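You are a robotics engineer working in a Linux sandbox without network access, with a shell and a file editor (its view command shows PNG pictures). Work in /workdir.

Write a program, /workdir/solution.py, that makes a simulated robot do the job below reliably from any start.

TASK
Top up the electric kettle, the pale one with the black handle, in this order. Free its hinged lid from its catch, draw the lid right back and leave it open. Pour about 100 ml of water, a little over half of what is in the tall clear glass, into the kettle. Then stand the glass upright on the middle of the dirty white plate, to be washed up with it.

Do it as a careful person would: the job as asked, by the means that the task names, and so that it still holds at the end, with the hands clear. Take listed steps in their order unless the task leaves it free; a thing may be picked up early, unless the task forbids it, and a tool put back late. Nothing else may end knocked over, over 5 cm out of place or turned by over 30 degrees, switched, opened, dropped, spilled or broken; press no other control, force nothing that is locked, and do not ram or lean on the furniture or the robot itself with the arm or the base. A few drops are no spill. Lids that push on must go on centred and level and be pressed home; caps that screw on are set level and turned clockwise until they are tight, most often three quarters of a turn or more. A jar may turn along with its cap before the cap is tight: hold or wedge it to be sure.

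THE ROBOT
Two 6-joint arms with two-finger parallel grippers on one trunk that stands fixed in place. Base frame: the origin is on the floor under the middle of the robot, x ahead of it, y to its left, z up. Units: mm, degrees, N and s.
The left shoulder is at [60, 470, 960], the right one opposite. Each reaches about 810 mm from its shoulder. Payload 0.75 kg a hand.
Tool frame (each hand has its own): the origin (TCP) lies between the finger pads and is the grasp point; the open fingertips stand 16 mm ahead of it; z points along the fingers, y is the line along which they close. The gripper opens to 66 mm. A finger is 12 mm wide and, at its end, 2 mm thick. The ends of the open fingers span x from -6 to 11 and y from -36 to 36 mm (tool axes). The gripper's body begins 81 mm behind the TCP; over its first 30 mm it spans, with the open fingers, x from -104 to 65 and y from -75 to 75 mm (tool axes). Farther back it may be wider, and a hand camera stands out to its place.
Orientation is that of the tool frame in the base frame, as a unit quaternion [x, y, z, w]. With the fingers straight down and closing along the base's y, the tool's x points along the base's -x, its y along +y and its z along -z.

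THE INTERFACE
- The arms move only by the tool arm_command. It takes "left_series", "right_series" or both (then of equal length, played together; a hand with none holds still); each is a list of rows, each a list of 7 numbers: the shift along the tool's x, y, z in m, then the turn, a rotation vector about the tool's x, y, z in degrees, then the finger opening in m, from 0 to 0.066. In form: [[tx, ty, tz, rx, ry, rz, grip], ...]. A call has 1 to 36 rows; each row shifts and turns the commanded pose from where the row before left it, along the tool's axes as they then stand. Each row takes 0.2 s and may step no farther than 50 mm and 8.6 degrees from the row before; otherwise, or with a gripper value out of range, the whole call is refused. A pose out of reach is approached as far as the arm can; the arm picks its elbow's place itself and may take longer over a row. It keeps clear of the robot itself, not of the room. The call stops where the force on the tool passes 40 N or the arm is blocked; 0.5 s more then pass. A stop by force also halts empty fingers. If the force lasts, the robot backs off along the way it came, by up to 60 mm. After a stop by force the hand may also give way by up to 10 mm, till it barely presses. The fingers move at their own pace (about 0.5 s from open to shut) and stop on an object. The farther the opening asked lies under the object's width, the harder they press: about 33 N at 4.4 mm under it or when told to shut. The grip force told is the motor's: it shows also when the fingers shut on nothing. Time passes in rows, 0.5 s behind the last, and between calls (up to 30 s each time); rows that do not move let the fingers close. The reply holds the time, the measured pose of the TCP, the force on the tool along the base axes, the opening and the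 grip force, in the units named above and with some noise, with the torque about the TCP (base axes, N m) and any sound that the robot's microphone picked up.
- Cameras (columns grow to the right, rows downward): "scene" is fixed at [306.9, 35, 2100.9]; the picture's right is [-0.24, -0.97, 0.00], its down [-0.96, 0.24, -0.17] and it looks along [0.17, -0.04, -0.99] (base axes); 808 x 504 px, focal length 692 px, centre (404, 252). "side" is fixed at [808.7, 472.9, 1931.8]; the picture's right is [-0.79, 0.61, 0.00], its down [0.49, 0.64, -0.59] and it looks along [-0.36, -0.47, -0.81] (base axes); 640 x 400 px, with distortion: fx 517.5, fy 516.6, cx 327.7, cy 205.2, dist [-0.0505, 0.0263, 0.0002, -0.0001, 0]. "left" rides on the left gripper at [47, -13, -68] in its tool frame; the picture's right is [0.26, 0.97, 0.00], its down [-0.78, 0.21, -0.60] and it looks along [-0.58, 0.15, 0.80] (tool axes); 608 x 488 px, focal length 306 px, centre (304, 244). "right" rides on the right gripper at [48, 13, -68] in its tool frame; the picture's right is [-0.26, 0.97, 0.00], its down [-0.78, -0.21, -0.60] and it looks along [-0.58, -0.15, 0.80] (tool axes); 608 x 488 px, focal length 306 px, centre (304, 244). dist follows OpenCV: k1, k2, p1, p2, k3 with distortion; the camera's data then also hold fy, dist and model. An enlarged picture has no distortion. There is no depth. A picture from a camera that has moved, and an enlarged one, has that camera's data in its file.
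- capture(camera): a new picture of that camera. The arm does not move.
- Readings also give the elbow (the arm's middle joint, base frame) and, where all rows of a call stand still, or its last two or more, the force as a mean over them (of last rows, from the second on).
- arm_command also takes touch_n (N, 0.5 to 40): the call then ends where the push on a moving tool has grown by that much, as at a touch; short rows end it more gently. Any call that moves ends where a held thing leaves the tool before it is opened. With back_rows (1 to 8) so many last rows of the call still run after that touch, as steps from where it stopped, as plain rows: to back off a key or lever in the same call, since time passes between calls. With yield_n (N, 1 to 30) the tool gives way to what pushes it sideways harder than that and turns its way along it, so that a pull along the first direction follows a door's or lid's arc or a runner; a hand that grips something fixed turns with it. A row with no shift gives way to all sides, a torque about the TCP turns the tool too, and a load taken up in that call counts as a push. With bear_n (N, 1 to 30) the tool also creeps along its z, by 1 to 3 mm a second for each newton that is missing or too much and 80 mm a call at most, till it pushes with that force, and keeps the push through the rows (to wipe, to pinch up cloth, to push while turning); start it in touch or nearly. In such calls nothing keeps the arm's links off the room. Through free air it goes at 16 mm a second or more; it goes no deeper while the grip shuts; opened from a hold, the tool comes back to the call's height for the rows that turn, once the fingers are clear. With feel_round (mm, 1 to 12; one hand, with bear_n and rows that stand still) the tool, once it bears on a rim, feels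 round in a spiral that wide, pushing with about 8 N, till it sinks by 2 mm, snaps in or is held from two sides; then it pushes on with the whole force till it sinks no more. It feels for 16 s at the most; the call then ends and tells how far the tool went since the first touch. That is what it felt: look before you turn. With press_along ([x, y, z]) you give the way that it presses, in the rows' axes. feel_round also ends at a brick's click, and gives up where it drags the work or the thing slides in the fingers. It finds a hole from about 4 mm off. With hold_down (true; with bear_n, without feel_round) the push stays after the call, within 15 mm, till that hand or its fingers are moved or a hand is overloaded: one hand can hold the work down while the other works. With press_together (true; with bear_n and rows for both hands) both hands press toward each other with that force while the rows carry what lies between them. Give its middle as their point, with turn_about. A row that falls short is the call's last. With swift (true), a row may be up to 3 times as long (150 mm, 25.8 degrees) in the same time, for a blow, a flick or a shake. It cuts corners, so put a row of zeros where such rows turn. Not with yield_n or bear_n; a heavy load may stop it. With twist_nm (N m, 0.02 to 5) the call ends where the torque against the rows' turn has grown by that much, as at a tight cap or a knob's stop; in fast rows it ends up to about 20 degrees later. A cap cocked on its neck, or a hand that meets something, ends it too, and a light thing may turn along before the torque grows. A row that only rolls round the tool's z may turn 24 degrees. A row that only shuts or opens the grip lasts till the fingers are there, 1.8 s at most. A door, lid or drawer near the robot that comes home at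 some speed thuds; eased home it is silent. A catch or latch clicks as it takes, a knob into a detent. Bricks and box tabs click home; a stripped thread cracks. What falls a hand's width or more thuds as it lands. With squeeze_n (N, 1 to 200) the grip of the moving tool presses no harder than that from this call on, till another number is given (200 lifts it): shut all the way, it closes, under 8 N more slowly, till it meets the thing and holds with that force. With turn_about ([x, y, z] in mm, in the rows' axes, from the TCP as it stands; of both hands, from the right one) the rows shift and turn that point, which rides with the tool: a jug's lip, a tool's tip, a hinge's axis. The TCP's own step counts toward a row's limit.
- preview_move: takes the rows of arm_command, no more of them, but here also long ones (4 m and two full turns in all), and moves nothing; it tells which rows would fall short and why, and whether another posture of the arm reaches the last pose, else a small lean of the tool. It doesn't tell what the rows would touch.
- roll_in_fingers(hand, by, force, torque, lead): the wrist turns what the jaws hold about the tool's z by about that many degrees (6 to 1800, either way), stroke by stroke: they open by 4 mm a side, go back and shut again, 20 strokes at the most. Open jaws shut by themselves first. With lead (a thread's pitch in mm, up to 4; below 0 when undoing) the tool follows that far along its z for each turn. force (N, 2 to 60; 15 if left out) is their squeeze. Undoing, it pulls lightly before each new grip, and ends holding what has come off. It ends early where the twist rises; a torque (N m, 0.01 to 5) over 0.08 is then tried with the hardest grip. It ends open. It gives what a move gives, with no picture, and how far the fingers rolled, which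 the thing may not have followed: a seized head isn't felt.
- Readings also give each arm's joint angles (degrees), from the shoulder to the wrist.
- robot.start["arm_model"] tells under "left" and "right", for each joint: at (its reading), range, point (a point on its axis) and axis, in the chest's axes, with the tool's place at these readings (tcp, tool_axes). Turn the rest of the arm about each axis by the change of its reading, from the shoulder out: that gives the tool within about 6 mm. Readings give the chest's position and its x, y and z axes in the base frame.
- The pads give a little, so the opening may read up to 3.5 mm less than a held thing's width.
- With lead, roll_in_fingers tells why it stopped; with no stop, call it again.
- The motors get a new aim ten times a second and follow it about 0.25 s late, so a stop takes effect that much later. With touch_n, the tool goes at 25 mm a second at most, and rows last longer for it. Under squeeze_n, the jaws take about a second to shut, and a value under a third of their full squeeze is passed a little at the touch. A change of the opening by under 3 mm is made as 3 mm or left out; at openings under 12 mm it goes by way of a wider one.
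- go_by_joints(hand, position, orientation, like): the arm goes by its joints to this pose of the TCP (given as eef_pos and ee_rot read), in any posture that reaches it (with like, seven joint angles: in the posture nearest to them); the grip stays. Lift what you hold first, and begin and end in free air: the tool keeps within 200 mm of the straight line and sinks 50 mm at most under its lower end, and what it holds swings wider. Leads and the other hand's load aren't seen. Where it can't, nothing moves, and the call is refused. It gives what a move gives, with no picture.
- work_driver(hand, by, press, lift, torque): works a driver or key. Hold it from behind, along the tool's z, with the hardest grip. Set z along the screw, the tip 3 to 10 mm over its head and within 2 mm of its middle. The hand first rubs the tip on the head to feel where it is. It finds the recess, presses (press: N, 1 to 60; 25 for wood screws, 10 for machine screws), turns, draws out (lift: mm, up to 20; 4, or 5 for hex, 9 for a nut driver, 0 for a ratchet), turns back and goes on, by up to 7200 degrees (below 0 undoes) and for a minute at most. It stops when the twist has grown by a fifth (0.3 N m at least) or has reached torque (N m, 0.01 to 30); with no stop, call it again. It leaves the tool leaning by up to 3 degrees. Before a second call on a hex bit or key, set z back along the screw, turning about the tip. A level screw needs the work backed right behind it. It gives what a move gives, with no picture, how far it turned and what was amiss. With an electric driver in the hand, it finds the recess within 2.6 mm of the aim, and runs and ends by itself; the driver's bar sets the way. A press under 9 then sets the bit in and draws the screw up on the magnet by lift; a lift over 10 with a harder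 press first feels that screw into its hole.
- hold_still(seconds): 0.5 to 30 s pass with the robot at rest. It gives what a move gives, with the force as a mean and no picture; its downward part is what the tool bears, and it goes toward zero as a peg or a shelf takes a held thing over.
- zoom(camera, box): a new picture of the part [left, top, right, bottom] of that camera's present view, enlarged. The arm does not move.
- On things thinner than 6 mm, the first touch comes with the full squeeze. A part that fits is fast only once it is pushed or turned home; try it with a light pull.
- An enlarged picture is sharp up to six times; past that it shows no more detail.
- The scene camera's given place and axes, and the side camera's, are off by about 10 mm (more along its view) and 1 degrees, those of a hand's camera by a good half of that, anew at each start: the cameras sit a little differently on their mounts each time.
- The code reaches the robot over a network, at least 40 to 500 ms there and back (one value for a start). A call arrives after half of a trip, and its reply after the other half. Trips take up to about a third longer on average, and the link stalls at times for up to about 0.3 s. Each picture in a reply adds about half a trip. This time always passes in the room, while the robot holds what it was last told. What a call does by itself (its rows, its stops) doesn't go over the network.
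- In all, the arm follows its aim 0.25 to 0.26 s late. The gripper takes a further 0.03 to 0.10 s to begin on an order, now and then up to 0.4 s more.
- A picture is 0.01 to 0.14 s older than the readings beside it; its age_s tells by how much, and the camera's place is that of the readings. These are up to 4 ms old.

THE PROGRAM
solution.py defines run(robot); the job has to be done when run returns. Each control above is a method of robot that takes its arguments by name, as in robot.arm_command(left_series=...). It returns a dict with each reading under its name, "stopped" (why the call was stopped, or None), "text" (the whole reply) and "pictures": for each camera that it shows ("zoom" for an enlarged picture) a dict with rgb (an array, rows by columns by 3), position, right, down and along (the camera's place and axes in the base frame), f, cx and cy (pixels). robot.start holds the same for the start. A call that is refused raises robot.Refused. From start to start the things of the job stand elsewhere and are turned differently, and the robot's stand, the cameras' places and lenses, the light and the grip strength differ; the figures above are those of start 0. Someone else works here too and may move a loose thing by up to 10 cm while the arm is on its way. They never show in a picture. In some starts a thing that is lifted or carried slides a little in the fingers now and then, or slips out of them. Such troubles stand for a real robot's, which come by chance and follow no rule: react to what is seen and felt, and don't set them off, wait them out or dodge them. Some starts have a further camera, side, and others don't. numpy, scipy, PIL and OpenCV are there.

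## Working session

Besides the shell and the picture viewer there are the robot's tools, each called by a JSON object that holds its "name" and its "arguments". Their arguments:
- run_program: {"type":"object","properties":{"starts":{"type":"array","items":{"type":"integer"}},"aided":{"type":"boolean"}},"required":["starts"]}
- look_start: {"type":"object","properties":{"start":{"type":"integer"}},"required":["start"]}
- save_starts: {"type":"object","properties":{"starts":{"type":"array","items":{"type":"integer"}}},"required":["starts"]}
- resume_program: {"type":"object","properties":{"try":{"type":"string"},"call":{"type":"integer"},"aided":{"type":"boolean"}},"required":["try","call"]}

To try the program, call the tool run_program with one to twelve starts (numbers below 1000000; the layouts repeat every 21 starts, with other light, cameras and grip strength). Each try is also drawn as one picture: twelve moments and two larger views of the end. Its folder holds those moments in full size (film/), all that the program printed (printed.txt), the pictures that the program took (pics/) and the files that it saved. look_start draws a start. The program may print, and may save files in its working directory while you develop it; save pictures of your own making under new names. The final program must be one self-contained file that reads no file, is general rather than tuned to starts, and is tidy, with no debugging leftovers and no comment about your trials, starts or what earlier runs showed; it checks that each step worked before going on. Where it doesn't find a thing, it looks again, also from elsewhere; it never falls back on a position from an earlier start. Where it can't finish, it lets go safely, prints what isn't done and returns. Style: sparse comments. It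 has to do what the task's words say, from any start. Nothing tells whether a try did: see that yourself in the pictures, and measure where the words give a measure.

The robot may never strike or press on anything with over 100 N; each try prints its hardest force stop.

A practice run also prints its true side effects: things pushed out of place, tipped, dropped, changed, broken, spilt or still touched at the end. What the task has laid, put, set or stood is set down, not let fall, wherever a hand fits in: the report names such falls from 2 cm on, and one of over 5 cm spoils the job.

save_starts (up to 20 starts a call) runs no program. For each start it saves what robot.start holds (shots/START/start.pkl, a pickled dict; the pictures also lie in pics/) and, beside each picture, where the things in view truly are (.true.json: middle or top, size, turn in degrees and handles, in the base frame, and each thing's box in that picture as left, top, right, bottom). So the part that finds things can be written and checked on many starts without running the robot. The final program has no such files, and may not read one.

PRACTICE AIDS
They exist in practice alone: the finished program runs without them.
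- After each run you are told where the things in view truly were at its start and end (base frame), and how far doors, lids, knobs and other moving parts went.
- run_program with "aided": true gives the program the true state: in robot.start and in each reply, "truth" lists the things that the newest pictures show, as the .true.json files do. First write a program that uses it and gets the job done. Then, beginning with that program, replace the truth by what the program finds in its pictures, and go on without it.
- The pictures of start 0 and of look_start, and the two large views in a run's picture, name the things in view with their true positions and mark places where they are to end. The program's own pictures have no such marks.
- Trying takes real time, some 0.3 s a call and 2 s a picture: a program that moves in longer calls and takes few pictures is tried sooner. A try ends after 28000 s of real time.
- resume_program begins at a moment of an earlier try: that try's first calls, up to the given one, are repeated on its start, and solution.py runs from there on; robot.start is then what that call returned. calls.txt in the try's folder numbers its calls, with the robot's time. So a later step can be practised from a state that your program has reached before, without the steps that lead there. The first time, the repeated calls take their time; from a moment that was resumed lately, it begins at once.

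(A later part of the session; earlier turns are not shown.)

```bash
cd /workdir; cat src/b_see.py
```

```text
# ---------------------------------------------------------------- matching outlines in pictures

K = 6   # points to a stroke of an outline


class View:
    """A picture with the place and axes of its camera."""

    def __init__(self, picture):
        self.rgb = np.asarray(picture['rgb'])[..., :3]
        self.f = picture['f']
        self.centre = np.array([picture['cx'], picture['cy']])
        self.eye = np.array(picture['position'], float)
        self.axes = np.array([picture[k] for k in ('right', 'down', 'along')], float).T
        self.clear = np.ones(self.rgb.shape[:2], np.float32)
        self.blurs = {}

    def pixels(self, d):
        return d[..., :2] / np.maximum(d[..., 2:], 5) * self.f + self.centre

    def project(self, points):
        return self.pixels((points - self.eye) @ self.axes)

    def hide(self, points):
        cv2.fillConvexPoly(self.clear, cv2.convexHull(self.project(points).astype(np.int32)), 0)

    def blurred(self, sigma):
        if sigma not in self.blurs:
            self.blurs[sigma] = np.log(cv2.GaussianBlur(self.rgb.astype(np.float32), (0, 0), sigma) + 15)
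        return self.blurs[sigma]

    def plain(self):
        rough = cv2.GaussianBlur(np.abs((self.blurred(1) - self.blurred(3)).mean(-1)), (0, 0), 2)
        return 1 / (1 + (rough / 0.025) ** 2)

    def scales(self, pose, mm):
        """Blurs from that many mm at the thing down to a pixel."""
        first = max(1.5, mm * self.f / np.linalg.norm(pose[:3] + 100 * UP - self.eye))
        return [round(s, 1) for s in np.geomspace(first, 1, 2 + int(np.log2(first)))]

    def across(self, uv, sigma):
        """Mean log colours left of, on and right of each stroke."""
        t = unit(uv[..., -1:, :] - uv[..., :1, :])
        n = np.stack([-t[..., 1], t[..., 0]], -1) * (1.3 * sigma + 0.3)
        return [np.einsum('mgkc->mgc', sample(self.blurred(sigma), uv + s * n)) / K for s in (-1, 0, 1)]

    def edge_strength(self, uv, sigma):
        """How well each stroke lies on a step or a thin line, from 0 to 1; hidden ones count as plain."""
        a, b, c = self.across(uv, sigma)
        e = np.sqrt(np.einsum('mgc->mg', (a - c) ** 2 + 0.6 * (a + c - 2 * b) ** 2) / 3)
        shown = sample(self.clear, uv[:, :, K // 2], cv2.BORDER_CONSTANT)
        return shown * e / (e + 0.15) + 0.3 * (1 - shown)

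    def shade(self, x, points, sigma):
        return sample(self.blurred(sigma), self.project(x[:, None, :3] + points)).mean(1)


def sample(image, uv, border=cv2.BORDER_REPLICATE):
    grid = (uv.reshape(len(uv), -1, 2) - 0.5).astype(np.float32)
    return cv2.remap(image, grid, None, cv2.INTER_LINEAR, borderMode=border).reshape(uv.shape[:-1] + image.shape[2:])


def steps(a, b, strokes):
    return a + (b - a) * (np.arange(strokes * K).reshape(strokes, K) + 0.5) / (strokes * K)


def ring(r, z, strokes, half=np.pi):
    t = steps(-half, half, strokes)
    return xyz(r * np.cos(t), r * np.sin(t), z)


def flanks(eye, radius, low, high, strokes):
    """The two side edges of an upright cone, seen from each eye."""
    cos = radius(eye[:, 2]) / np.hypot(eye[:, 0], eye[:, 1]).clip(1e-6)
    t = np.arctan2(eye[:, 1], eye[:, 0])[:, None] + np.arccos(cos.clip(-1, 1))[:, None] * [-1, 1]
    t, z = t[:, :, None, None], steps(low, high, strokes)
    sides = xyz(radius(z) * np.cos(t), radius(z) * np.sin(t), z)
    return sides.reshape(len(eye), -1, K, 3), (np.abs(cos) < 1)[:, None]


def facing(eye, strokes, rise=0.115):
    mid = strokes[..., K // 2, :]
    return ((unit(mid * [1, 1, 0]) + rise * UP) * (eye[:, None] - mid)).sum(-1) > 0


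def gather(eye, *parts):
    strokes = [np.broadcast_to(s, (len(eye),) + s.shape[-3:]) for s, _ in parts]
    weights = [np.broadcast_to(w, s.shape[:2]) for s, (_, w) in zip(strokes, parts)]
    return np.concatenate(strokes, 1), np.concatenate(weights, 1).astype(float)


def glass_outline(eye, x):
    floor, foot = ring(29.7, 14.2, 16), ring(28.8, 1, 12)
    return gather(eye, flanks(eye, glass_radius, 15, 148, 9), (ring(30.7, 149.2, 16), 1),
                  (floor, 1.5 * facing(eye, floor)), (foot, 0.4 * facing(eye, foot)))


def held_outline(eye, x):
    """From close by, the inner wall shows too above the water."""
    return gather(eye, glass_outline(eye, x), flanks(eye, lambda z: glass_radius(z) - GLASS_WALL, 95, 140, 3))


def plate_outline(eye, x):
    return gather(eye, (ring(134, 24, 36), 1))


def body_outline(eye, x):
    base = ring(78.2, 18, 10)
    return gather(eye, flanks(eye, kettle_radius, 25, 165, 3), (base, facing(eye, base)), (ring(58, 194, 10), 1))


def spouted(strokes):
    grow = 1 + 0.336 * (1 - np.abs(np.arctan2(strokes[..., 1], -strokes[..., 0])) / 0.59).clip(0) ** 1.8
    return strokes * xyz(grow, grow, 1)


def past_body(eye, strokes):
    mid = strokes[..., K // 2, :]
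    p = mid[:, :, None] + unit(eye[:, None] - mid)[:, :, None] * np.array([[10], [30], [60], [100], [150]])
    return ~((np.hypot(p[..., 0], p[..., 1]) < kettle_radius(p[..., 2]) - 2) & (p[..., 2] < RIM - 1)).any(-1)


def kettle_outline(eye, x):
    lid, shut = x[:, 6], x[:, 6:7] < 8
    lid_eye = swing(eye[:, None], -lid)[:, 0]
    base, band, rim = ring(78.2, 18, 20), spouted(ring(58.3, 192.4, 24)), spouted(ring(58.4, RIM, 24))
    edge, front = ring(58, 199.6, 14, 2.39), xyz(-42.5, steps(-35, 35, 4), 198.5)
    to_eye = unit(lid_eye - KNOB)
    wide = unit(np.cross(UP, to_eye))
    tall = np.cross(to_eye, wide) * np.sqrt(4.2 ** 2 + (11.2 ** 2 - 4.2 ** 2) * to_eye[:, 2:] ** 2)
    t = steps(0, 2 * np.pi, 8)[..., None]
    knob = KNOB + 11.2 * wide[:, None, None] * np.cos(t) + tall[:, None, None] * np.sin(t)
    run = np.diff(HANDLE, axis=0)
    bar = HANDLE[:-1, None] + run[:, None] * steps(0, 1, 1)[..., None]
    out = 11 * unit(np.cross(run, eye[:, None] - HANDLE[1:]))[:, :, None]
    bar = np.concatenate([bar + out, bar - out], 1)
    return gather(
        eye, flanks(eye, kettle_radius, 25, 165, 6), (base, facing(eye, base)), (band, facing(eye, band)),
        (rim, np.where(rim[:, K // 2, 0] < -44, 1, 0.6 * ~shut) * ~facing(eye, rim, -0.3)),
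        (swing(edge[None], lid), ~shut | ~facing(lid_eye, edge, -0.3)), (swing(front[None], lid), 1),
        (swing(knob, lid), 0.7 * (lid_eye[:, 2:] > 190)), (bar, past_body(eye, bar)))


def body_shade(view, x, sigma):
    d = view.eye - x[:, :3]
    t, z = np.arctan2(d[:, 1:2], d[:, :1]) + np.tile([-0.9, -0.3, 0.3, 0.9], 2), np.repeat([70, 140], 4)
    return view.shade(x, xyz(kettle_radius(z) * np.cos(t), kettle_radius(z) * np.sin(t), z), sigma)


def kettle_colours(view, x, sigma):
    """A pale body under a dark top."""
    dark = view.shade(x, ring(35, 198, 2).reshape(-1, 3), sigma)
    return 0.3 * (body_shade(view, x, sigma).min(1) - dark.max(1)).clip(-0.5, 0.7)


def dark_parts(view, x, sigma):
    """Lid and handle are dark and plain, unlike the speckled counter."""
    R = spin(x[:, 3:6])
    bar = np.broadcast_to((HANDLE[1:6] + HANDLE[2:7]) / 2, (len(x), 5, 3))
    shown = past_body(np.einsum('mji,mj->mi', R, view.eye - x[:, :3]), np.repeat(bar[:, :, None], K, 2))
    uv = view.project(x[:, None, :3] + np.concatenate([swing(ring(30, 203, 1), x[:, 6]), bar], 1) @ R.transpose(0, 2, 1))
    darker = body_shade(view, x, sigma).mean(1)[:, None] - sample(view.blurred(sigma), uv).mean(-1)
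    fit = (2 * darker - 0.8).clip(0, 1) * (0.3 + 0.7 * sample(view.plain, uv)) - 0.4
    return 0.15 * (fit * sample(view.clear, uv, cv2.BORDER_CONSTANT) * np.c_[np.ones((len(x), K)), shown]).mean(1)


def plate_colours(view, x, sigma):
    """A white dish with a stain, on the dark counter."""
    white, around, stain = (view.shade(x, ring(r, z, 4).reshape(-1, 3), sigma) for r, z in ((105, 18), (160, 0), (20, 6)))
    return 0.3 * (white.min(1) - around.max(1)).clip(-0.5, 0.7) + 0.2 * (white.min(1) - stain[:, 2]).clip(0, 0.3)


def drawn(view, outline, x):
    """Pixels and weights of an outline's strokes for each pose in x."""
    R = spin(x[:, 3:6])
    eye = np.einsum('mji,mj->mi', R, view.eye - x[:, :3])
    strokes, weight = outline(eye, x)
    d = (strokes.reshape(len(x), -1, 3) - eye[:, None]) @ (R.transpose(0, 2, 1) @ view.axes)
    return view.pixels(d).reshape(strokes.shape[:3] + (2,)), weight


def matcher(view, outline, colours=None):
    def score(x, sigma):
        uv, weight = drawn(view, outline, x)
        value = (view.edge_strength(uv, sigma) * weight).sum(1) / weight.sum(1).clip(1e-6)
        return value + colours(view, x, sigma) if colours else value
    return score


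def sharpness(view, outline, pose):
    """How much better the outline lies where it is than a few pixels aside."""
    uv, weight = drawn(view, outline, pose[None])
    t = np.linspace(0, 2 * np.pi, 12, endpoint=False)
    aside = view.edge_strength(uv + 9 * np.stack([np.cos(t), np.sin(t)], 1)[:, None, None], 1).mean(0)
    shown = weight[0] * sample(view.clear, uv[:, :, K // 2], cv2.BORDER_CONSTANT)[0]
    return float(((view.edge_strength(uv, 1)[0] - aside) * shown).sum() / max(shown.sum(), 0.4 * weight.sum(), 1))


def peaks(score, x, sigma, count, gap):
    """The best rows of x that lie apart from each other."""
    value = np.concatenate([score(x[i:i + 800], sigma) for i in range(0, len(x), 800)])
    out = []
    while len(out) < count and np.isfinite(value.max()):
        out.append(x[value.argmax()])
        value[np.linalg.norm(x - out[-1], axis=1) < gap] = -np.inf
    return out


def climb(score, seeds, spread, sigmas, count=160):
    """Cross-entropy search from each seed through ever sharper pictures; gives the best pose and its score."""
    free = np.flatnonzero(spread)
    spread = np.array(spread, float)[free]
    share = np.log(count // 10 + 0.5) - np.log(np.arange(count // 10) + 1)
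    share /= share.sum()
    fits = []
    for seed in seeds:
        x, cov = np.array(seed, float), np.eye(len(free))
        for sigma in np.repeat(sigmas, 4):
            d = RNG.standard_normal((count, len(free))) @ np.linalg.cholesky(cov).T
            tries = np.tile(x, (count, 1))
            tries[:, free] += d * spread
            value = score(tries, sigma) - 0.002 * (((tries - seed)[:, free] / spread) ** 2).sum(1)
            best = np.argsort(-value)[:len(share)]
            x = share @ tries[best]
            cov = 0.3 * cov + 0.7 * (d[best].T * share) @ d[best] + 1e-7 * np.eye(len(free))
        fits.append((x, float(score(x[None], sigmas[-1])[0])))
    return max(fits, key=lambda fit: fit[1])


def spots(centre, reach, step):
    t = np.arange(-reach, reach + 0.1, step)
    dx, dy = (a.ravel() for a in np.meshgrid(t, t))
    x = np.tile(np.array(centre, float), (len(dx), 1))
    x[:, :2] += np.stack([dx, dy], 1)
    return x[np.hypot(dx, dy) <= reach + 0.1]


def find_plate(view, near, reach, rise):
    score, sigmas = matcher(view, plate_outline, plate_colours), view.scales(near, 7)
    return climb(score, peaks(score, spots(near, reach, 9), sigmas[0], 3, 40), [6, 6, rise, 0, 0, 0], sigmas, 80)


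def find_body(view, near, reach):
    score, sigmas = matcher(view, body_outline, kettle_colours), view.scales(near, 4.5)
    return climb(score, peaks(score, spots(near, reach, 7), sigmas[0], 4, 40), [5, 5, 4, 0, 0, 0, 0], sigmas, 80)


def fit_kettle(view, near, rise):
    score = matcher(view, kettle_outline)
    return climb(score, [near] * 3, [4, 4, rise, 0, 0, 3, 4 * (near[6] > 0)], view.scales(near, 2.5))[0]


def find_kettle(view, body, rise):
    """The kettle's pose from the rough place of its body, whichever way it is turned, open or shut."""
    score, sigmas = matcher(view, kettle_outline, dark_parts), view.scales(body, 2.5)
    fits = []
    for lid in (0, LID_OPEN):
        grid = body + list(itertools.product((-3, 0, 3), (-3, 0, 3), (-4, 0, 4), [0], [0], range(0, 360, 6), [lid]))
        fits += [climb(score, [seed], [3, 3, rise, 0, 0, 4, 4 * (lid > 0)], sigmas, 120)
                 for seed in peaks(score, grid, sigmas[0], 7, 18)]
    return fit_kettle(view, max(fits, key=lambda fit: fit[1])[0], rise)


def alike(a, b):
    """Whether two poses of the kettle agree."""
    return apart(a, b) < 45 and abs((a[5] - b[5] + 180) % 360 - 180) < 15 and abs(a[6] - b[6]) < 20


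def likeness(then, now, points):
    """Correlation of the fine detail in two pictures of a fixed camera, within the outline of points."""
    inside = cv2.fillConvexPoly(np.zeros_like(now.clear), cv2.convexHull(now.project(points).astype(np.int32)), 1) > 0
    a, b = ((view.blurred(1) - view.blurred(3)).mean(-1)[inside] for view in (then, now))
    return float(np.corrcoef(a, b)[0, 1])


def find_glass(view, near, reach, free):
    score, sigmas = matcher(view, glass_outline), view.scales(near, 2)
    x = spots(near, reach, 3)
    x = x[free(x[:, :3])]
    if not len(x):
        return near
    return climb(score, peaks(score, x, sigmas[0], 8, 10), [2.5, 2.5, 3.5, 0, 0, 0], sigmas, 100)[0]


def fit_held_glass(view, near, grip, between):
    """The pose of the glass in the fingers, from where it last sat; between is the line along which they close."""
    score, axis = matcher(view, held_outline), spin(near[3:]) @ UP
    between = unit(between - axis * (between @ axis))
    frame = np.array([axis, between, np.cross(axis, between)])

    def poses(x):
        turn = x[:, 3:] @ frame[1:]
        return np.c_[grip + np.einsum('mij,mj->mi', spin(turn), near[:3] - grip + x[:, :3] @ frame), near[3:] + turn]

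    def likely(x, sigma):
        return score(poses(x), sigma) - 0.003 * np.log1p((x / [4, 1, 4, 1.5, 1]) ** 2).sum(1)

    grid = np.array(list(itertools.product(np.arange(-70, 12, 1.5), [0], range(-9, 10, 3), range(-12, 13, 4), [0])))
    seeds = [np.zeros(5)] + peaks(likely, grid, 2, 6, 5)
    return poses(climb(likely, seeds, [1.5, 0.7, 2, 2, 0.7], (2, 1.3, 1))[0][None])[0]


LEVELS = np.arange(22, 118, 0.25)


def level_outline(eye, x):
    line = ring(30.3, 0, 36)
    return gather(eye, (line, facing(eye, line, 0)))


def level_scores(view, glass):
    """For each height in an upright glass, how well the water's edge fits there."""
    x = np.pad(glass[:3] + LEVELS[:, None] * spin(glass[3:])[:, 2], ((0, 0), (0, 3)))
    return matcher(view, level_outline)(x, 1)


# ---------------------------------------------------------------- where a hand camera truly is

def nominal_mount(side):
    along = unit(np.array([-0.576, 0.154 * side, 0.803]))
    right = unit(np.cross(along, UP))
    return np.array([47.2, -12.7 * side, -67.8]), np.stack([right, np.cross(along, right), along], 1)


def finger_points(points, opening):
    """Points given from one finger's pad, on both fingers in the tool frame."""
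    return [(np.array(points, float) + [0, opening / 2, 0]) * [1, s, 1] for s in (1, -1)]


def finger_edges(opening):
    out = []
    for ends, strokes in (([(-1.6, 0, 16), (-21.3, 5.4, -40)], 8), ([(8.55, 0, 16), (-1.6, 0, 16)], 2),
                          ([(14.6, 14.9, -14), (8.55, 2, 16)], 6)):
        for (a, b), way in zip(finger_points(ends, opening), (1, -1)):
            out.append(a + (b - a) * steps(0.05, 0.95, strokes)[:, ::way, None])
    return np.concatenate(out)


def fit_mount(views, side):
    """Place and axes of a hand's camera in the tool frame, from the dark fingers' outlines, and the score."""
    eye, axes = nominal_mount(side)

    def score(x, sigma):
        total = 0
        for view, opening in views:
            d = finger_edges(opening).reshape(-1, 3) - (eye + x[:, :3] @ axes.T)[:, None]
            uv = view.pixels(d @ (spin(x[:, 3:]) @ axes)).reshape(len(x), -1, K, 2)
            inside, _, outside = view.across(uv, sigma)
            step = (np.exp(outside) - np.exp(inside)).mean(-1)
            total = total + (step / (np.abs(step) + 50)).mean(1)
        return total / len(views)

    t = np.arange(-12, 12.1, 1.5)
    grid = np.pad(np.stack(np.meshgrid(t, t, 2 * t), -1).reshape(-1, 3), ((0, 0), (0, 3)))
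    x, value = climb(score, peaks(score, grid, 4, 5, 5), [1.5, 1.5, 3, 0.35, 0.35, 0.35], (3, 1.8, 1, 0.7))
    return (eye + axes @ x[:3], spin(x[3:]) @ axes), value


def thin_lines(view):
    """Pixels on thin bright lines, with the lines' directions."""
    g = np.log(view.rgb[..., 2].astype(np.float32) + 12)
    gx, gy, xx, xy, yy = (ndi.gaussian_filter(g, 1.3, order=o) for o in ((0, 1), (1, 0), (0, 2), (1, 1), (2, 0)))
    half, angle = np.hypot((xx - yy) / 2, xy), 0.5 * np.arctan2(-2 * xy, yy - xx)
    bend, nx, ny = (xx + yy) / 2 - half, np.cos(angle), np.sin(angle)
    t = -(gx * nx + gy * ny) / np.minimum(bend, -1e-9)
    on = (bend < -0.008) & (np.abs(bend + 2 * half) < -0.45 * bend) & (np.abs(t * nx) < 0.5) & (np.abs(t * ny) < 0.5)
    on &= (ndi.minimum_filter(g, 9) > np.log(47)) & (view.clear > 0)
    v, u = np.nonzero(on)
    return np.stack([u + (t * nx)[on], v + (t * ny)[on]], 1) + 0.5, np.stack([-ny[on], nx[on]], 1)


def fit_tiles(view):
    """From the wall's diagonal 100 mm tiles: the turn that sets the camera's axes right, and the wall's x."""
    diagonals = np.array([[0, 1, 1], [0, 1, -1]]) / np.sqrt(2)
    uv, run = thin_lines(view)
    ray = unit(np.c_[(uv - view.centre) / view.f, np.ones(len(uv))] @ view.axes.T)
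    plane = unit(np.cross(ray, run @ view.axes[:, :2].T))
    miss = np.abs(plane @ diagonals.T) / np.sqrt(1.0001 - (ray @ diagonals.T) ** 2)
    keep = (miss.min(1) < 0.25) & (ray[:, 0] > 0.4) & (ray[:, 2] > -0.45)
    ray, family = ray[keep], miss.argmin(1)[keep]
    if len(ray) < 300:
        return None
    across = diagonals[1 - family]

    # The right turn makes both families of joints periodic on the wall.
    t = np.arange(-9, 9.1, 1.5)
    turns = np.stack(np.meshgrid(t, t, t), -1).reshape(-1, 3)
    turns = spin(turns[np.linalg.norm(turns, axis=1) < 10.6])
    few = slice(None, None, max(1, len(ray) // 1200))
    r = ray[few] @ turns.transpose(0, 2, 1)
    bins = np.round((r * across[few]).sum(2) / r[..., 0] * 128).astype(int) % 1024
    bins += 1024 * family[few] + 2048 * np.arange(len(turns))[:, None]
    rates = np.fft.rfftfreq(1024, 1 / 128)
    band = (rates > 3.2) & (rates < 12.5)
    waves = np.fft.rfft(np.bincount(bins.ravel(), minlength=2048 * len(turns)).reshape(-1, 2, 1024))[..., band]
    power = np.sqrt(np.abs(waves)).sum(1) / rates[band] ** 0.05
    i, j = np.unravel_index(power.argmax(), power.shape)
    E, rate, phase = turns[i], rates[band][j], -np.angle(waves[i, :, j]) / (2 * np.pi)

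    for k in range(24):
        r = ray @ E.T
        w = (r * across).sum(1) / r[:, 0]
        slope = (across - w[:, None] * [1, 0, 0]) / r[:, :1]
        px = view.f / rate / np.linalg.norm(slope, axis=1)
        off = ((w * rate - phase[family] + 0.5) % 1 - 0.5) * px
        J = np.c_[np.cross(r, slope) * rate, w, family - 1, -family] * px[:, None]
        weight = (1 - (off / max(1.4, 8 * 0.8 ** k)) ** 2).clip(0) ** 2
        H = J.T @ (J * weight[:, None]) + 1e-6 * np.eye(6)
        d = -np.linalg.solve(H, J.T @ (weight * off))
        E, rate, phase = spin(np.degrees(d[:3])) @ E, rate + d[3], phase + d[4:]
    hits = np.bincount(family[np.abs(off) < 1], minlength=2)
    doubt = np.degrees(np.sqrt(np.diag(np.linalg.inv(H))[:3].max()))
    if hits.min() < 120 or hits.sum() < 0.2 * len(ray) or doubt > 0.3 or not 3 < rate < 13:
        return None
    return E, view.eye[0] + 100 * rate
```

```bash
cd /workdir; cat src/dbg.py; cat dev/lg.sh dev/rec.py dev/build.sh dev/off.py dev/c1.py; ls dev runs
```

```text
# ======== development only
import pickle as _pk, traceback as _tb, time as _tm
np.set_printoptions(suppress=True, linewidth=170, precision=1)
_N = [0]; _LOG = []; _T = {}
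def _keep(view, name, pose):
    _N[0] += 1
    _LOG.append(dict(n=_N[0], name=name, pose=np.array(pose), png=cv2.imencode('.png', view.rgb)[1], f=view.f, centre=view.centre, T=dict(_T), eye=view.eye, axes=view.axes, clear=np.packbits(view.clear > 0)))
    return _N[0]
def _log(*a):
    open('log.txt', 'a').write(' '.join(str(x) for x in a) + '\n')
_sharp = sharpness
def sharpness(view, outline, pose):
    v = _sharp(view, outline, pose); name = outline.__name__
    t = _T.get({'kettle_outline': 'kettle lid', 'glass_outline': 'tall glass', 'held_outline': 'tall glass', 'plate_outline': 'dinner plate'}.get(name))
    extra = ''
    if t:
        c = pose[:3] + (spin(pose[3:6]) @ UP * 75 if name in ('glass_outline', 'held_outline') else 0)
        ref = np.array(t['centre'], float)
        if name == 'kettle_outline':
            k = _T.get('electric kettle')
            if k:
                ref = np.r_[np.array(k['centre'][:2]) - 28.5 * rz(k['yaw'])[:2, 0], COUNTER]
                extra = f" dyaw {(pose[5] - k['yaw'] + 180) % 360 - 180:.1f} lid {t['now']}"
        if name == 'plate_outline': ref[2] = COUNTER
        extra = f'err {c - ref}' + extra + (f" tilt {t.get('tilt')}" if name in ('glass_outline', 'held_outline') else '')
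    _log(f'  #{_keep(view, name, pose)} {name} {pose} sharp {v:.2f} {extra}')
    return v
_level = level_scores
def level_scores(view, glass):
    r = _level(view, glass); v = LEVELS[r.argmax()]
    _log(f'  #{_keep(view, "level_outline", np.r_[glass[:3] + v * spin(glass[3:])[:, 2], 0, 0, 0])} level {v:.1f} ml {water_ml(v):.1f} score {r.max():.2f}'); _LOG[-1]['glass'] = glass; return r
def _wrap(cls, name, show=None):
    f = getattr(cls, name)
    def g(self, *a, **k):
        if not show: _log(name, *[x.name if isinstance(x, Arm) else x for x in a if not isinstance(x, (list, tuple))])
        try: r = f(self, *a, **k)
        except Trouble as e: _log('  TROUBLE in', name, e); raise
        if show: _log('  ->', name, str(show(self, r)).replace('array', ''))
        return r
    setattr(cls, name, g)
for _n in ('see_kettle', 'see_plate', 'see_glass', 'swing_lid', 'pick_up', 'grasp', 'set_down', 'tip', 'take', 'line_up', 'carry', 'let_go', 'open_lid', 'top_up', 'stand_glass'): _wrap(Job, _n)
for _n in ('kettle_from_above', 'plate_from_above'): _wrap(Job, _n, lambda s, r: r)
_wrap(Job, 'see_load', lambda s, r: [(a.load[0] + GRIP_HEIGHT * a.load[1], (a.load[1] * 57.3), a.opening) for a in s.arms if a.load])
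_wrap(Arm, 'calibrate', lambda s, r: (s.name, s.mount[0], s.offset, s.room.wall))
_wrap(Arm, 'go_by_joints', lambda s, r: (s.name, s.q, s.p - s.goal[0]))
_wrap(Arm, 'settle', lambda s, r: (s.name, s.q, s.p - s.goal[0], turn_of(s.R.T @ s.goal[1]), 'lead', s.lead*10))
_wrap(Arm, 'follow', lambda s, r: (s.name, s.q, s.p - s.goal[0]))
_wrap(Arm, 'set_grip', lambda s, r: s.opening)
_note = Arm.note
def _n2(self, reply):
    if 'sound' in reply['text'] or 'heard' in reply['text']: _log('  SOUND', [l for l in reply['text'].split('\n') if 'sound' in l or 'heard' in l])
    return _note(self, reply)
Arm.note = _n2
_lk = likeness
def likeness(*a):
    v = _lk(*a); _log('  likeness', round(v, 2)); return v
_fp = find_plate
def find_plate(view, near, reach, rise):
    r = _fp(view, near, reach, rise); _log(f'  #{_keep(view, "plate_outline", r[0])} find_plate {r[0]} {r[1]:.2f}'); return r
_fb = find_body
def find_body(view, near, reach):
    r = _fb(view, near, reach); _log(f'  find_body {r[0]} {r[1]:.2f}'); return r
_ft = fit_tiles
def fit_tiles(view):
    r = _ft(view); _log('  tiles', r and (turn_of(r[0]), round(r[1]))); return r
_ls = least_squares
def least_squares(f, x, **k):
    r = _ls(f, x, **k); _log('  offsets', r.x, 'resid', r.fun[:-7] * .4); return r
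_print = print
def print(*a): _log('  PRINT', *a); _print(*a) if a[0] != 'down' else None
_look = Arm.look
def _l2(self, **k):
    v = _look(self, **k); _log(f'  #{_keep(v, "look", np.zeros(6))} look {self.name} q {self.q}'); _LOG[-1].update(q=self.q, R=self.R, p=self.p, offset=self.offset, arm=self.name); return v
Arm.look = _l2
class _Spy:
    def __init__(s, r): s._r = r; s.start = r.start; s.Refused = r.Refused; s._see(r.start)
    def _see(s, reply):
        for t in reply.get('truth') or []: _T[t['name']] = t
    def __getattr__(s, n):
        f = getattr(s._r, n)
        def g(**k):
            try: r = f(**k)
            except s.Refused as e: _log('  REFUSED', n, e); raise
            s._see(r)
            if 'left_force' in r: _LAST[0] = r
            if r.get('stopped'): _log('  STOPPED', r['stopped'])
            return r
        return g
_REC = []; _FINE = [False]; _ROWS = [False]
_send = Arm.send
def _s2(self, poses, **o):
    for part in ([[p] for p in poses] if _FINE[0] else [poses]):
        try: _send(self, part, **o)
        finally:
            _REC.append(dict(arm=self.name, sent=self.sent, q=self.q.copy(), p=self.p, R=self.R, load=self.load, n=len(part), force=_LAST[0][self.name + '_force'], fine=_FINE[0], T=dict(_T), offset=self.offset))
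        if _FINE[0] and 'electric kettle' in _T or _ROWS[0]:
            k = _T['electric kettle']
            _log('    row', self.p - self.goal[0], turn_of(self.goal[1].T @ self.R), 'F', _LAST[0][self.name + '_force'], 'open', self.opening, 'kettle', np.array(k['centre'][:2]) - 28.5 * rz(k['yaw'])[:2, 0], k['centre'][2], k['yaw'], k.get('tilt'), 'lid', _T['kettle lid']['now'], 'q', self.q)
Arm.send = _s2
_LAST = [None]
_run = run
def run(robot):
    try: _run(_Spy(robot))
    except Exception: print(_tb.format_exc()); _log(_tb.format_exc())
    finally: _pk.dump(_LOG, open('views.pkl', 'wb')); _pk.dump(_REC, open('rec.pkl', 'wb'))
sed -n "/^${2:-take}/,\$p" /workdir/runs/$1/log.txt | grep -v "go_by\|> follow\| look \|set_grip" | cut -c1-${3:-170}
import sys,pickle,numpy as np
sys.path.insert(0,'/workdir/dev'); import sol
np.set_printoptions(suppress=True,precision=1,linewidth=200)
R=pickle.load(open(f'/workdir/runs/{sys.argv[1]}/rec.pkl','rb'))
a=int(sys.argv[2]) if len(sys.argv)>2 else 0; b=int(sys.argv[3]) if len(sys.argv)>3 else len(R)
for i,r in list(enumerate(R))[a:b]:
    arm=sol.Arm.__new__(sol.Arm); arm.shoulder=np.array([60,470*(1 if r['arm']=='left' else -1),960.])
    qs=arm.solve(*r['sent'],r['q'])+r.get('offset',0)
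    print(i,r['arm'][0],r['n'],'L' if r['load'] else ' ',r['p'],r['q'],'dq',qs-r['q'],'F',r['force'])
cd /workdir/src; cat a_base.py b_see.py c_arm.py d_job.py e_run.py > /workdir/dev/sol.py
if [ "$1" = final ]; then cp /workdir/dev/sol.py /workdir/solution.py; else cat /workdir/dev/sol.py dbg.py $1 > /workdir/solution.py; fi
python3 -m py_compile /workdir/solution.py
import sys,glob,pickle,time,json; sys.path.insert(0,'/workdir/dev')
import numpy as np; np.set_printoptions(suppress=True,precision=1,linewidth=170)
import sol
from sol import *
class Fake:
    class Refused(Exception): pass
    def __init__(s,n): s.start=pickle.load(open(f'/workdir/shots/{n}/start.pkl','rb')); s.start.setdefault('stopped',None)
def layout(n,lid=LID_OPEN,rng=None):
    T=json.load(open(f'/workdir/shots/{n}/pics/000_scene.true.json'));T={a['name']:a for a in (T if isinstance(T,list) else T['things'])}
    job=Job(Fake(n)); r=job.room; k=T['electric kettle']
    r.kettle=np.r_[np.array(k['centre'][:2])-28.5*rz(k['yaw'])[:2,0],COUNTER,0,0,k['yaw'],lid]
    r.plate=np.r_[T['dinner plate']['centre'][:2],COUNTER,0,0,0]; r.glass=np.r_[T['tall glass']['centre'][:2],COUNTER,0,0,0]; r.wall=r.plate[0]+572
    for a in job.arms:
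        if rng is not None: a.offset=rng.normal(0,1,6)*[.7,0,.7,3,1.5,3]
        put(a,a.links(PARKED)[:2],PARKED)
    if rng is not None: r.kettle[:3]+=rng.normal(0,1,3)*[5,5,3]
    return job
def put(arm,pose,near=PARKED):
    arm.p,arm.R=pose; arm.q=arm.solve(*pose,near); arm.reading=pose; arm.rest()
from off import *
def at(arm,pose): arm.p,arm.R=pose; arm.q=arm.usual(*pose); arm.reading=pose; arm.rest()
def carry(arm,a,b):
    r=arm.room; at(arm,a); arm.load=GRIP_LOAD; r.held=True; t0=time.time()
    try: w=carry_path(arm,b); qs=arm.trace(w,arm.q); o=f'{len(w)}(g{arm.room_left(qs).min():.0f},w{np.abs(np.diff(qs[:,3])).max():.0f},{time.time()-t0:.0f}s)'
    except Trouble as e: o='NOCARRY'
    arm.load=None; r.held=False; return o
def over(arm,foot): return holding(arm,GRIP_LOAD,foot+50*UP,stances(arm,foot)[0][1])
def pick(arm,foot):
    g=grasp_plan(arm,foot); o.append(f'{arm.name[0]}pick(sw{g[1]},slide{apart(g[2],foot):.0f})'); return holding(arm,GRIP_LOAD,g[2]+50*UP,g[1])
def spot(a,b):
    t0=time.time(); s=job.free_spot(a,b); o.append(f'HO{s[:2]}({time.time()-t0:.0f}s)'); return s
for n in range(int(sys.argv[1]),21,2):
    job=layout(n); r=job.room; L,R=job.arms; o=[f'{n:2}']
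    try:
        arm=job.pourer(); c,p=pour_plans(arm,GRIP_LOAD)[0]; P=p.pose(GRIP_LOAD,0); foot=r.glass[:3]; plate=over(R,r.plate[:3]+6*UP); o.append(f'{arm.name} {c:.1f}')
        if not grasp_plan(arm,foot):
            ot=job.other(arm); g=pick(ot,foot); foot=spot(ot,arm); o.append(carry(ot,g,over(ot,foot)))
        o.append(carry(arm,pick(arm,foot),P))
        if arm is L:
            foot=spot(L,R); o.append(carry(L,P,over(L,foot))); P=pick(R,foot)
        o.append(carry(R,P,plate))
    except Exception as e: o.append('FAIL '+repr(e))
    print(*o,flush=True)
dev:
build.sh
c1.py
c2.py
c3.py
cal.pkl
calsim.py
data.py
e1.py
e2.py
e3.py
e4.py
ed.py
fing.py
fixdata.pkl
fixdata.py
fixfit.py
j1.py
j2.py
k1.py
k2.py
k3.py
kdata.py
kin.py
kviews.pkl
kx.pkl
lat.py
lat2.py
lg.sh
m0.txt
m1.py
m1.txt
m2.py
m3.py
mont.py
off.py
rec.py
rec2.py
rec3.py
rectg.py
see.py
show.py
sol.py
t1.py
t2.py
t3.py
t4.py
t5.py
t6.py
t7.py
t8.py
viz.py
vp.py
x_joint.py
x_lid.py
x_stall.py

runs:
002_start1
004_start0
005_start0
006_start0
007_start12
008_start1
008_start10
008_start11
008_start13
008_start2
008_start3
008_start4
008_start5
008_start6
008_start7
008_start8
008_start9
009_start3
009_start7
010_start3
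010_start7
011_start3
011_start7
012_start10
012_start4
012_start7
012_start8
013_start3
013_start7
014_start3
014_start7
015_start3
015_start7
016_start3
016_start7
017_start1
017_start3
017_start4
017_start7
018_start3
018_start4
018_start7
019_start1
019_start16
019_start20
019_start22
019_start25
019_start29
019_start4
019_start8
020_start1
020_start16
020_start4
020_start7
020_start8
021_start4
021_start5
021_start7
```

```bash
cd /workdir; head -40 runs/021_start7/log.txt | cut -c1-220; ls runs/021_start7 runs/021_start7/pics | head -40; head -30 runs/021_start7/calls.txt | cut -c1-260
```

```text
open_lid
  REFUSED go_by_joints it found no way there; nothing moved
  -> go_by_joints ('left', ([ -0.2, -37.4, 103.3,   0.2,  81.1,  -0.1]), ([-1.4, -0.1, -1.2]))
  -> go_by_joints ('left', ([  0.3, -55.8, 115.9,  -0.8,  52.8,   0.9]), ([-0.7, -0.8, -2.2]))
  -> go_by_joints ('left', ([  0.3, -55.8, 115.9,  -0.8,  52.8,   0.9]), ([-0.7, -0.8, -2.2]))
  -> set_grip 30.0
  #1 look left q [ -1.1 -55.9 116.    1.5  52.6  -1.4]
  -> set_grip 65.9
  #2 look left q [  1.3 -55.9 116.1  -1.9  52.4   1.7]
  #3 look left q [  1.3 -56.  116.1  -1.9  52.4   1.7]
  tiles (array([ 0.1,  1.5, -1.6]), 999)
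  offsets [-0.2  0.4 -1.5  1.1  1.5  0.   0. ] resid [-0. -0. -0.]
  REFUSED go_by_joints it found no way there; nothing moved
  -> go_by_joints ('left', ([  0.9, -54. , 123.8,  40.6,  44.9,  10.5]), ([-1.1,  0.4, -2.1]))
  -> go_by_joints ('left', ([ -0. , -51.8, 131. ,  85.6,  36.1,  17. ]), ([ 0.5, -0.2, -1.6]))
  -> go_by_joints ('left', ([ -0. , -51.8, 131. ,  85.6,  36.1,  17. ]), ([ 0.5, -0.2, -1.6]))
  #4 look left q [ -0.1 -51.8 131.   85.8  36.1  17. ]
  tiles (array([-0.2,  0.2,  1.4]), 999)
  offsets [ 0.7 -0.1 -2.2  1.6  2.4  0.1  0.1] resid [-0.1  0.   0.1  0.  -0.  -0.1]
  STOPPED stopped (left hand): the force on the tool passed its limit at 57 N (the readings are from after the stop); the commanded pose is now the measured one
  TROUBLE in go_by_joints the left arm was stopped: stopped (left hand): the force on the tool passed its limit at 57 N (the readings are from after the stop); the commanded pose is now the measured one
  TROUBLE in calibrate the left arm was stopped: stopped (left hand): the force on the tool passed its limit at 57 N (the readings are from after the stop); the commanded pose is now the measured one
  TROUBLE in open_lid the left arm was stopped: stopped (left hand): the force on the tool passed its limit at 57 N (the readings are from after the stop); the commanded pose is now the measured one
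let_go
  -> go_by_joints ('left', ([ 19.7, -51.5, 127.3,  71.4,  18.8,  13.7]), ([ 0.4, -0.2, -0.9]))
  -> set_grip 65.9
  -> follow ('left', ([-26.6, -64.5, 131.9,  86.5,  63.1,  13.6]), ([ 0.6, -1.6, -1.5]))
  -> set_grip 65.9
  -> follow ('right', ([  0. , -15.8,  76.8,  -0.1, 118.8,  -0.2]), ([-2.1,  0.4,  2.5]))
  -> go_by_joints ('left', ([ -0.5, -55.9, 115.9,   1.2,  52.3,  -0.8]), ([-0.3,  1.1, -0.8]))
  REFUSED go_by_joints it found no way there; nothing moved
  -> go_by_joints ('right', ([  0. , -36. ,  96.3,   0.1,  85.9,   0. ]), ([-2.5,  0.5, -0.2]))
  REFUSED go_by_joints it found no way there; nothing moved
  -> go_by_joints ('right', ([  0.2, -45.9, 105.8,  -0.3,  69.9,   0.2]), ([-2.3, -0.3, -0.4]))
  -> go_by_joints ('right', ([  0.4, -56. , 115.9,  -0.6,  52.5,   0.3]), ([-1.2,  0. , -1.3]))
  -> go_by_joints ('right', ([  0.4, -56. , 115.9,  -0.6,  52.5,   0.3]), ([-1.2,  0. , -1.3]))
  -> go_by_joints ('right', ([  0.4, -56. , 115.9,  -0.6,  52.5,   0.3]), ([-1.2,  0. , -1.3]))
open_lid
  -> set_grip 30.0
  #5 look left q [ -0.5 -55.8 115.7   1.2  52.2  -1. ]
runs/021_start7:
calls.txt
film
film.png
log.txt
pics
printed.txt
rec.pkl
solution.py
views.pkl

runs/021_start7/pics:
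000_left.json
000_left.png
000_right.json
000_right.png
000_scene.json
000_scene.png
000_side.json
000_side.png
006_left.json
006_left.png
010_left.json
010_left.png
012_left.json
012_left.png
018_left.json
018_left.png
036_left.json
036_left.png
040_left.json
040_left.png
042_left.json
042_left.png
048_left.json
048_left.png
058_left.json
058_left.png
061_left.json
061_left.png
1 1.5 s go_by_joints
2 2.8 s go_by_joints
3 4.2 s arm_command
4 5.0 s arm_command
5 5.1 s capture
6 6.5 s arm_command
7 7.3 s arm_command
8 7.4 s capture
9 9.7 s arm_command
10 9.8 s capture
11 12.1 s go_by_joints
12 13.7 s go_by_joints
13 14.5 s arm_command
14 14.6 s capture
15 17.0 s go_by_joints
16 17.9 s go_by_joints
17 19.1 s arm_command
18 21.7 s arm_command
19 22.9 s arm_command
20 24.9 s arm_command
21 27.4 s go_by_joints
22 29.0 s go_by_joints
23 30.1 s go_by_joints
24 31.3 s go_by_joints
25 32.9 s arm_command
26 33.7 s arm_command
27 33.8 s capture
28 35.3 s arm_command
29 36.1 s arm_command
30 36.2 s capture
```

```bash
cd /workdir; grep -n "STOPPED\|TROUBLE" -B6 -A8 runs/021_start4/log.txt | cut -c1-250 | head -90; python3 dev/rec.py 021_start4 | awk '$4=="L"' | head -40
```

```text
183-  #45 held_outline [428.5 -94.5 956.3   0.3   0.5  -0. ] sharp 0.15 err [ 0.1 -1.   3.3] tilt 1
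184-  #46 level 81.5 ml 170.8 score 0.50
185-  -> see_load [(([2.3, 1. , 4.7]), ([-55.6,  -0.2, -13.8]), 60.5)]
186-line_up left
187-  likeness 0.99
188-carry left
189:  STOPPED stopped in row 28 (left hand): the arm was blocked (upper arm on something outside); the commanded pose is now the measured one
190:  TROUBLE in follow the left arm was stopped: stopped in row 28 (left hand): the arm was blocked (upper arm on something outside); the commanded pose is now the measured one
191:  TROUBLE in carry the left arm was stopped: stopped in row 28 (left hand): the arm was blocked (upper arm on something outside); the commanded pose is now the measured one
192:  TROUBLE in line_up the left arm was stopped: stopped in row 28 (left hand): the arm was blocked (upper arm on something outside); the commanded pose is now the measured one
193:  TROUBLE in top_up the left arm was stopped: stopped in row 28 (left hand): the arm was blocked (upper arm on something outside); the commanded pose is now the measured one
194-let_go
195-  -> go_by_joints ('left', ([-61.3, -32.1, 120.1,  46.8,  30.1, -49.8]), ([-0.4, -0.8, -2.8]))
196-set_down left [ 396.2 -140.   910. ]
197-carry left
198-  -> follow ('left', ([-71.8,  40.9,  61.9,  82.9,  39.4, -93.6]), ([-0.5,  0.7,  0.3]))
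199-  #47 look left q [-71.8  41.   61.8  82.9  39.4 -93.6]
200-  #48 held_outline [ 393.  -140.1  960.2   -0.6    1.3    0. ] sharp 0.16 err [-1.3 -0.3  3.2] tilt 1
201-  #49 level 81.0 ml 169.5 score 0.54
--
253-  #62 held_outline [ 393.6 -118.7  954.9    0.6    0.8   -0. ] sharp 0.18 err [-0.4 -0.5  2.9] tilt 0
254-  #63 level 81.8 ml 171.4 score 0.57
255-  -> see_load [(([ 3.9, -0.4,  2.7]), ([-55.7,  -0.1, -13.5]), 60.3)]
256-line_up left
257-  likeness 0.99
258-carry left
259:  STOPPED stopped in row 21 (left hand): the arm was blocked; the commanded pose is now the measured one
260:  TROUBLE in follow the left arm was stopped: stopped in row 21 (left hand): the arm was blocked; the commanded pose is now the measured one
261:  TROUBLE in carry the left arm was stopped: stopped in row 21 (left hand): the arm was blocked; the commanded pose is now the measured one
262:  TROUBLE in line_up the left arm was stopped: stopped in row 21 (left hand): the arm was blocked; the commanded pose is now the measured one
263:  TROUBLE in top_up the left arm was stopped: stopped in row 21 (left hand): the arm was blocked; the commanded pose is now the measured one
264-let_go
265-  -> go_by_joints ('left', ([-64.2, -31.6, 116.4, -18.3,  24.1,  20.2]), ([-1.8, -0.3, -2.9]))
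266-set_down left [ 396.2 -140.   910. ]
267-carry left
268-  -> follow ('left', ([-71.5,  41.3,  60.9,  82.9,  39. , -93. ]), ([-0. , -1.2,  1.7]))
269-  #64 look left q [-71.5  41.4  60.8  82.8  39.  -93. ]
270-  #65 held_outline [ 395.3 -142.   961.6   -0.5    0.7    0. ] sharp 0.17 err [-0.8 -0.4  2.6] tilt 0
271-  #66 level 81.2 ml 170.2 score 0.55
50 l 1 L [ 436.5 -141.9  985.2] [ -64.7   44.8   64.5  100.1   23.8 -107.2] dq [-0.1 -1.3 -0.9 -0.5  0.2  0.5] F [-3.2, 7.8, -1.2]
51 l 13 L [424.  -94.9 985.2] [ -64.1   35.7   81.   113.3   26.1 -122.3] dq [ 0.2 -3.7  0.3  0.9  0.7 -0.8] F [9.1, -20.7, -8.1]
52 l 7 L [ 425.4  -92.8 1026.8] [ -64.    32.1   78.4   99.9   24.7 -107.7] dq [ 0.1 -3.9 -1.   0.7  0.  -0.3] F [0.2, -1.9, -13.8]
53 l 1 L [ 425.4  -93.2 1027.7] [ -64.    32.1   78.3   99.8   24.7 -107.7] dq [ 0.1 -3.9 -0.9  0.8  0.  -0.3] F [0.3, -3.3, -13.1]
54 l 63 L [ 300.   184.4 1184.7] [-61.4 -32.3 122.5  51.2  28.5 -54.2] dq [ 0.  -0.1  0.   0.  -0.1 -0.1] F [3.5, -10.9, -2.4]
55 l 23 L [ 391.7 -138.  1031.6] [-71.8  40.9  61.9  82.9  39.4 -93.6] dq [ 0.1 -1.2 -1.   1.  -0.1 -0.3] F [-9.1, 21.5, -4.5]
56 l 1 L [ 391.9 -138.2 1031.9] [-71.8  41.   61.8  82.9  39.4 -93.6] dq [ 0.1 -1.3 -0.9  1.  -0.1 -0.3] F [-8.1, 21.6, -4.2]
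57 l 6 L [ 393.6 -138.5  994.3] [ -71.7   43.6   64.4   89.6   39.1 -101.4] dq [ 0.1 -1.6  0.1  1.   0.1 -0.2] F [-2.2, 5.3, -0.1]
58 l 1 L [ 393.6 -138.8  995.4] [ -71.7   43.7   64.2   89.4   39.1 -100.9] dq [ 0.1 -1.7 -0.4  1.2  0.1 -0.7] F [-6.8, 22.9, -2.5]
59 l 9 L [ 393.5 -138.3  985.1] [ -71.7   44.3   65.5   93.    39.2 -105. ] dq [ 0.1 -0.8  0.1  0.9  0.1 -0.8] F [2.4, -4.7, 4.0]
75 l 1 L [ 395.6 -138.9  984.8] [ -67.8   40.1   73.1  107.3   25.2 -115.6] dq [ 0.1 -1.4 -0.3  1.2  0.1 -1. ] F [-4.9, 6.7, -0.3]
76 l 7 L [ 390.7 -119.5  985. ] [ -67.4   36.3   80.   113.3   25.8 -122.1] dq [ 0.  -3.6 -0.  -0.2  0.7  0.2] F [8.0, -20.2, -9.0]
77 l 7 L [ 393.6 -117.9 1026.8] [ -67.3   33.1   76.8   98.6   24.3 -106.2] dq [-0.1 -4.1 -0.8  0.8  0.3 -0.5] F [1.0, -2.5, -13.9]
78 l 1 L [ 393.6 -118.  1027.3] [ -67.3   33.    76.8   98.5   24.3 -106.2] dq [-0.1 -4.  -0.8  0.9  0.3 -0.5] F [-0.2, -3.1, -12.3]
79 l 42 L [ 204.4  116.3 1204.2] [-64.  -31.7 118.4 -19.3  22.   21.4] dq [-0.  -0.2  0.2 -0.  -0.1 -0.1] F [-0.2, 6.6, -5.4]
80 l 21 L [ 395.  -140.  1034.1] [-71.5  41.3  60.9  82.9  39.  -93. ] dq [ 0.  -1.4 -0.4  1.2  0.4 -0.8] F [-7.0, 23.4, -4.8]
81 l 1 L [ 395.2 -140.3 1033.8] [-71.5  41.4  60.8  82.8  39.  -93. ] dq [ 0.  -1.5 -0.3  1.3  0.4 -0.8] F [-7.7, 22.2, -4.3]
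82 l 6 L [ 395.7 -137.9  997.8] [ -71.5   43.5   64.1   89.1   39.  -101.1] dq [ 0.  -1.4 -0.1  0.9  0.1 -0.3] F [0.0, -3.9, 1.1]
83 l 9 L [ 395.7 -137.7  985.2] [ -71.4   44.4   65.3   92.7   39.  -105.1] dq [-0.1 -0.8 -0.1  0.6  0.2 -0.5] F [-0.9, 2.2, 3.1]
100 l 1 L [ 395.5 -136.5  984.4] [ -67.7   39.7   73.8  107.7   25.3 -116.1] dq [ 0.1 -1.1 -0.8  1.   0.1 -0.7] F [-9.3, 17.5, -1.1]
101 l 7 L [ 391.6 -118.7  984.6] [ -67.4   36.4   79.7  112.1   25.9 -120.9] dq [ 0.1 -3.8  0.5  1.2  0.6 -1.2] F [9.4, -21.3, -8.5]
102 l 7 L [ 393.3 -115.9 1026.9] [ -67.2   32.7   77.6  100.1   24.4 -107.7] dq [-0.1 -3.9 -1.4 -0.6  0.2  0.8] F [0.2, -2.2, -13.7]
103 l 1 L [ 393.6 -116.  1027.9] [ -67.2   32.6   77.5   99.8   24.4 -107.4] dq [-0.1 -3.8 -1.3 -0.3  0.2  0.5] F [1.6, -2.3, -13.3]
104 l 42 L [ 528.1  208.6 1078. ] [-11.2  13.9  97.6 -87.1  55.9 107.9] dq [ 0.2 -0.9 -0.8 -1.   0.6  0.5] F [-15.9, 2.4, -6.3]
105 l 8 L [ 528.6  208.8 1078. ] [-11.1  14.1  97.4 -87.   56.1 108.1] dq [ 0.1 -1.1 -0.6 -1.1  0.4  0.3] F [-10.8, 0.3, -3.9]
106 l 1 L [ 528.8  208.8 1078.2] [-11.1  14.1  97.4 -87.   56.1 108.1] dq [ 0.1 -1.1 -0.6 -1.1  0.4  0.3] F [-8.5, 1.5, -4.5]
107 l 18 L [ 486.9  179.8 1141.2] [-24.6  -2.5 102.9 -67.4  27.7 138. ] dq [-0.1 -2.8 -0.1 -0.6 -0.6  0.6] F [16.3, -5.7, -2.1]
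108 l 1 L [ 486.6  180.  1141.1] [-24.6  -2.5 103.  -67.4  27.7 138. ] dq [-0.1 -2.8 -0.2 -0.6 -0.6  0.6] F [17.6, -5.2, -3.0]
109 l 3 L [ 487.8  180.8 1143.2] [-24.9  -2.7 102.7 -65.7  26.8 136.1] dq [-0.2 -2.8 -0.9 -0.6 -0.5  0.4] F [2.2, 1.2, -11.9]
110 l 23 L [ 480.   174.7 1150. ] [-28.8  -5.  104.9 -61.6  18.6 144.1] dq [-0.1 -2.7 -0.1 -1.1 -0.4  1.1] F [15.7, -5.7, -1.5]
111 l 6 L [ 478.4  174.3 1152. ] [-29.2  -5.4 105.2 -61.5  17.8 145.4] dq [-0.1 -2.5 -0.3 -0.5 -0.5  0.5] F [15.9, -6.3, -1.4]
112 l 15 L [ 477.8  174.6 1152. ] [-29.2  -5.5 105.3 -61.5  17.7 145.4] dq [-0.1 -2.4 -0.4 -0.5 -0.4  0.5] F [12.9, -5.4, -2.8]
113 l 9 L [ 487.7  182.3 1144.4] [-24.8  -3.1 103.  -66.1  26.4 137.2] dq [-0.  -0.5 -1.2 -0.2 -0.1 -0.7] F [-13.7, 3.1, -6.2]
114 l 5 L [ 487.9  182.2 1144.9] [-24.8  -3.1 103.  -66.1  26.4 137.2] dq [-0.  -0.5 -1.2 -0.2 -0.1 -0.7] F [-11.8, 3.7, -6.5]
115 l 18 L [ 526.9  207.9 1076.2] [-11.2  14.   97.8 -87.1  56.3 108.7] dq [ 0.2 -0.9 -0.2 -1.   0.2 -0.3] F [1.6, -0.5, 0.7]
116 l 10 L [ 526.5  208.2 1075.2] [-11.2  14.1  97.9 -87.1  56.3 108.7] dq [ 0.2 -1.  -0.3 -1.   0.2 -0.3] F [2.6, -0.3, 0.6]
117 l 1 L [ 526.5  208.3 1074.9] [-11.2  14.1  98.  -87.1  56.3 108.7] dq [ 0.2 -1.  -0.4 -1.   0.2 -0.3] F [2.6, -0.4, -0.1]
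118 l 20 L [ 481.   178.1 1147.5] [-27.3  -4.6 104.4 -62.9  21.8 140.7] dq [ 0.1 -2.4 -0.2 -1.4 -0.3  1.3] F [14.3, -3.5, -2.0]
119 l 1 L [ 480.8  178.2 1147.4] [-27.3  -4.6 104.4 -62.8  21.7 140.7] dq [ 0.1 -2.4 -0.2 -1.5 -0.2  1.3] F [12.8, -4.1, -2.3]
120 l 3 L [ 480.5  179.  1148.7] [-27.7  -5.  104.6 -61.   20.8 138.7] dq [ 0.  -2.6 -0.4  0.7 -0.4 -0.9] F [14.5, -4.5, -3.3]
```

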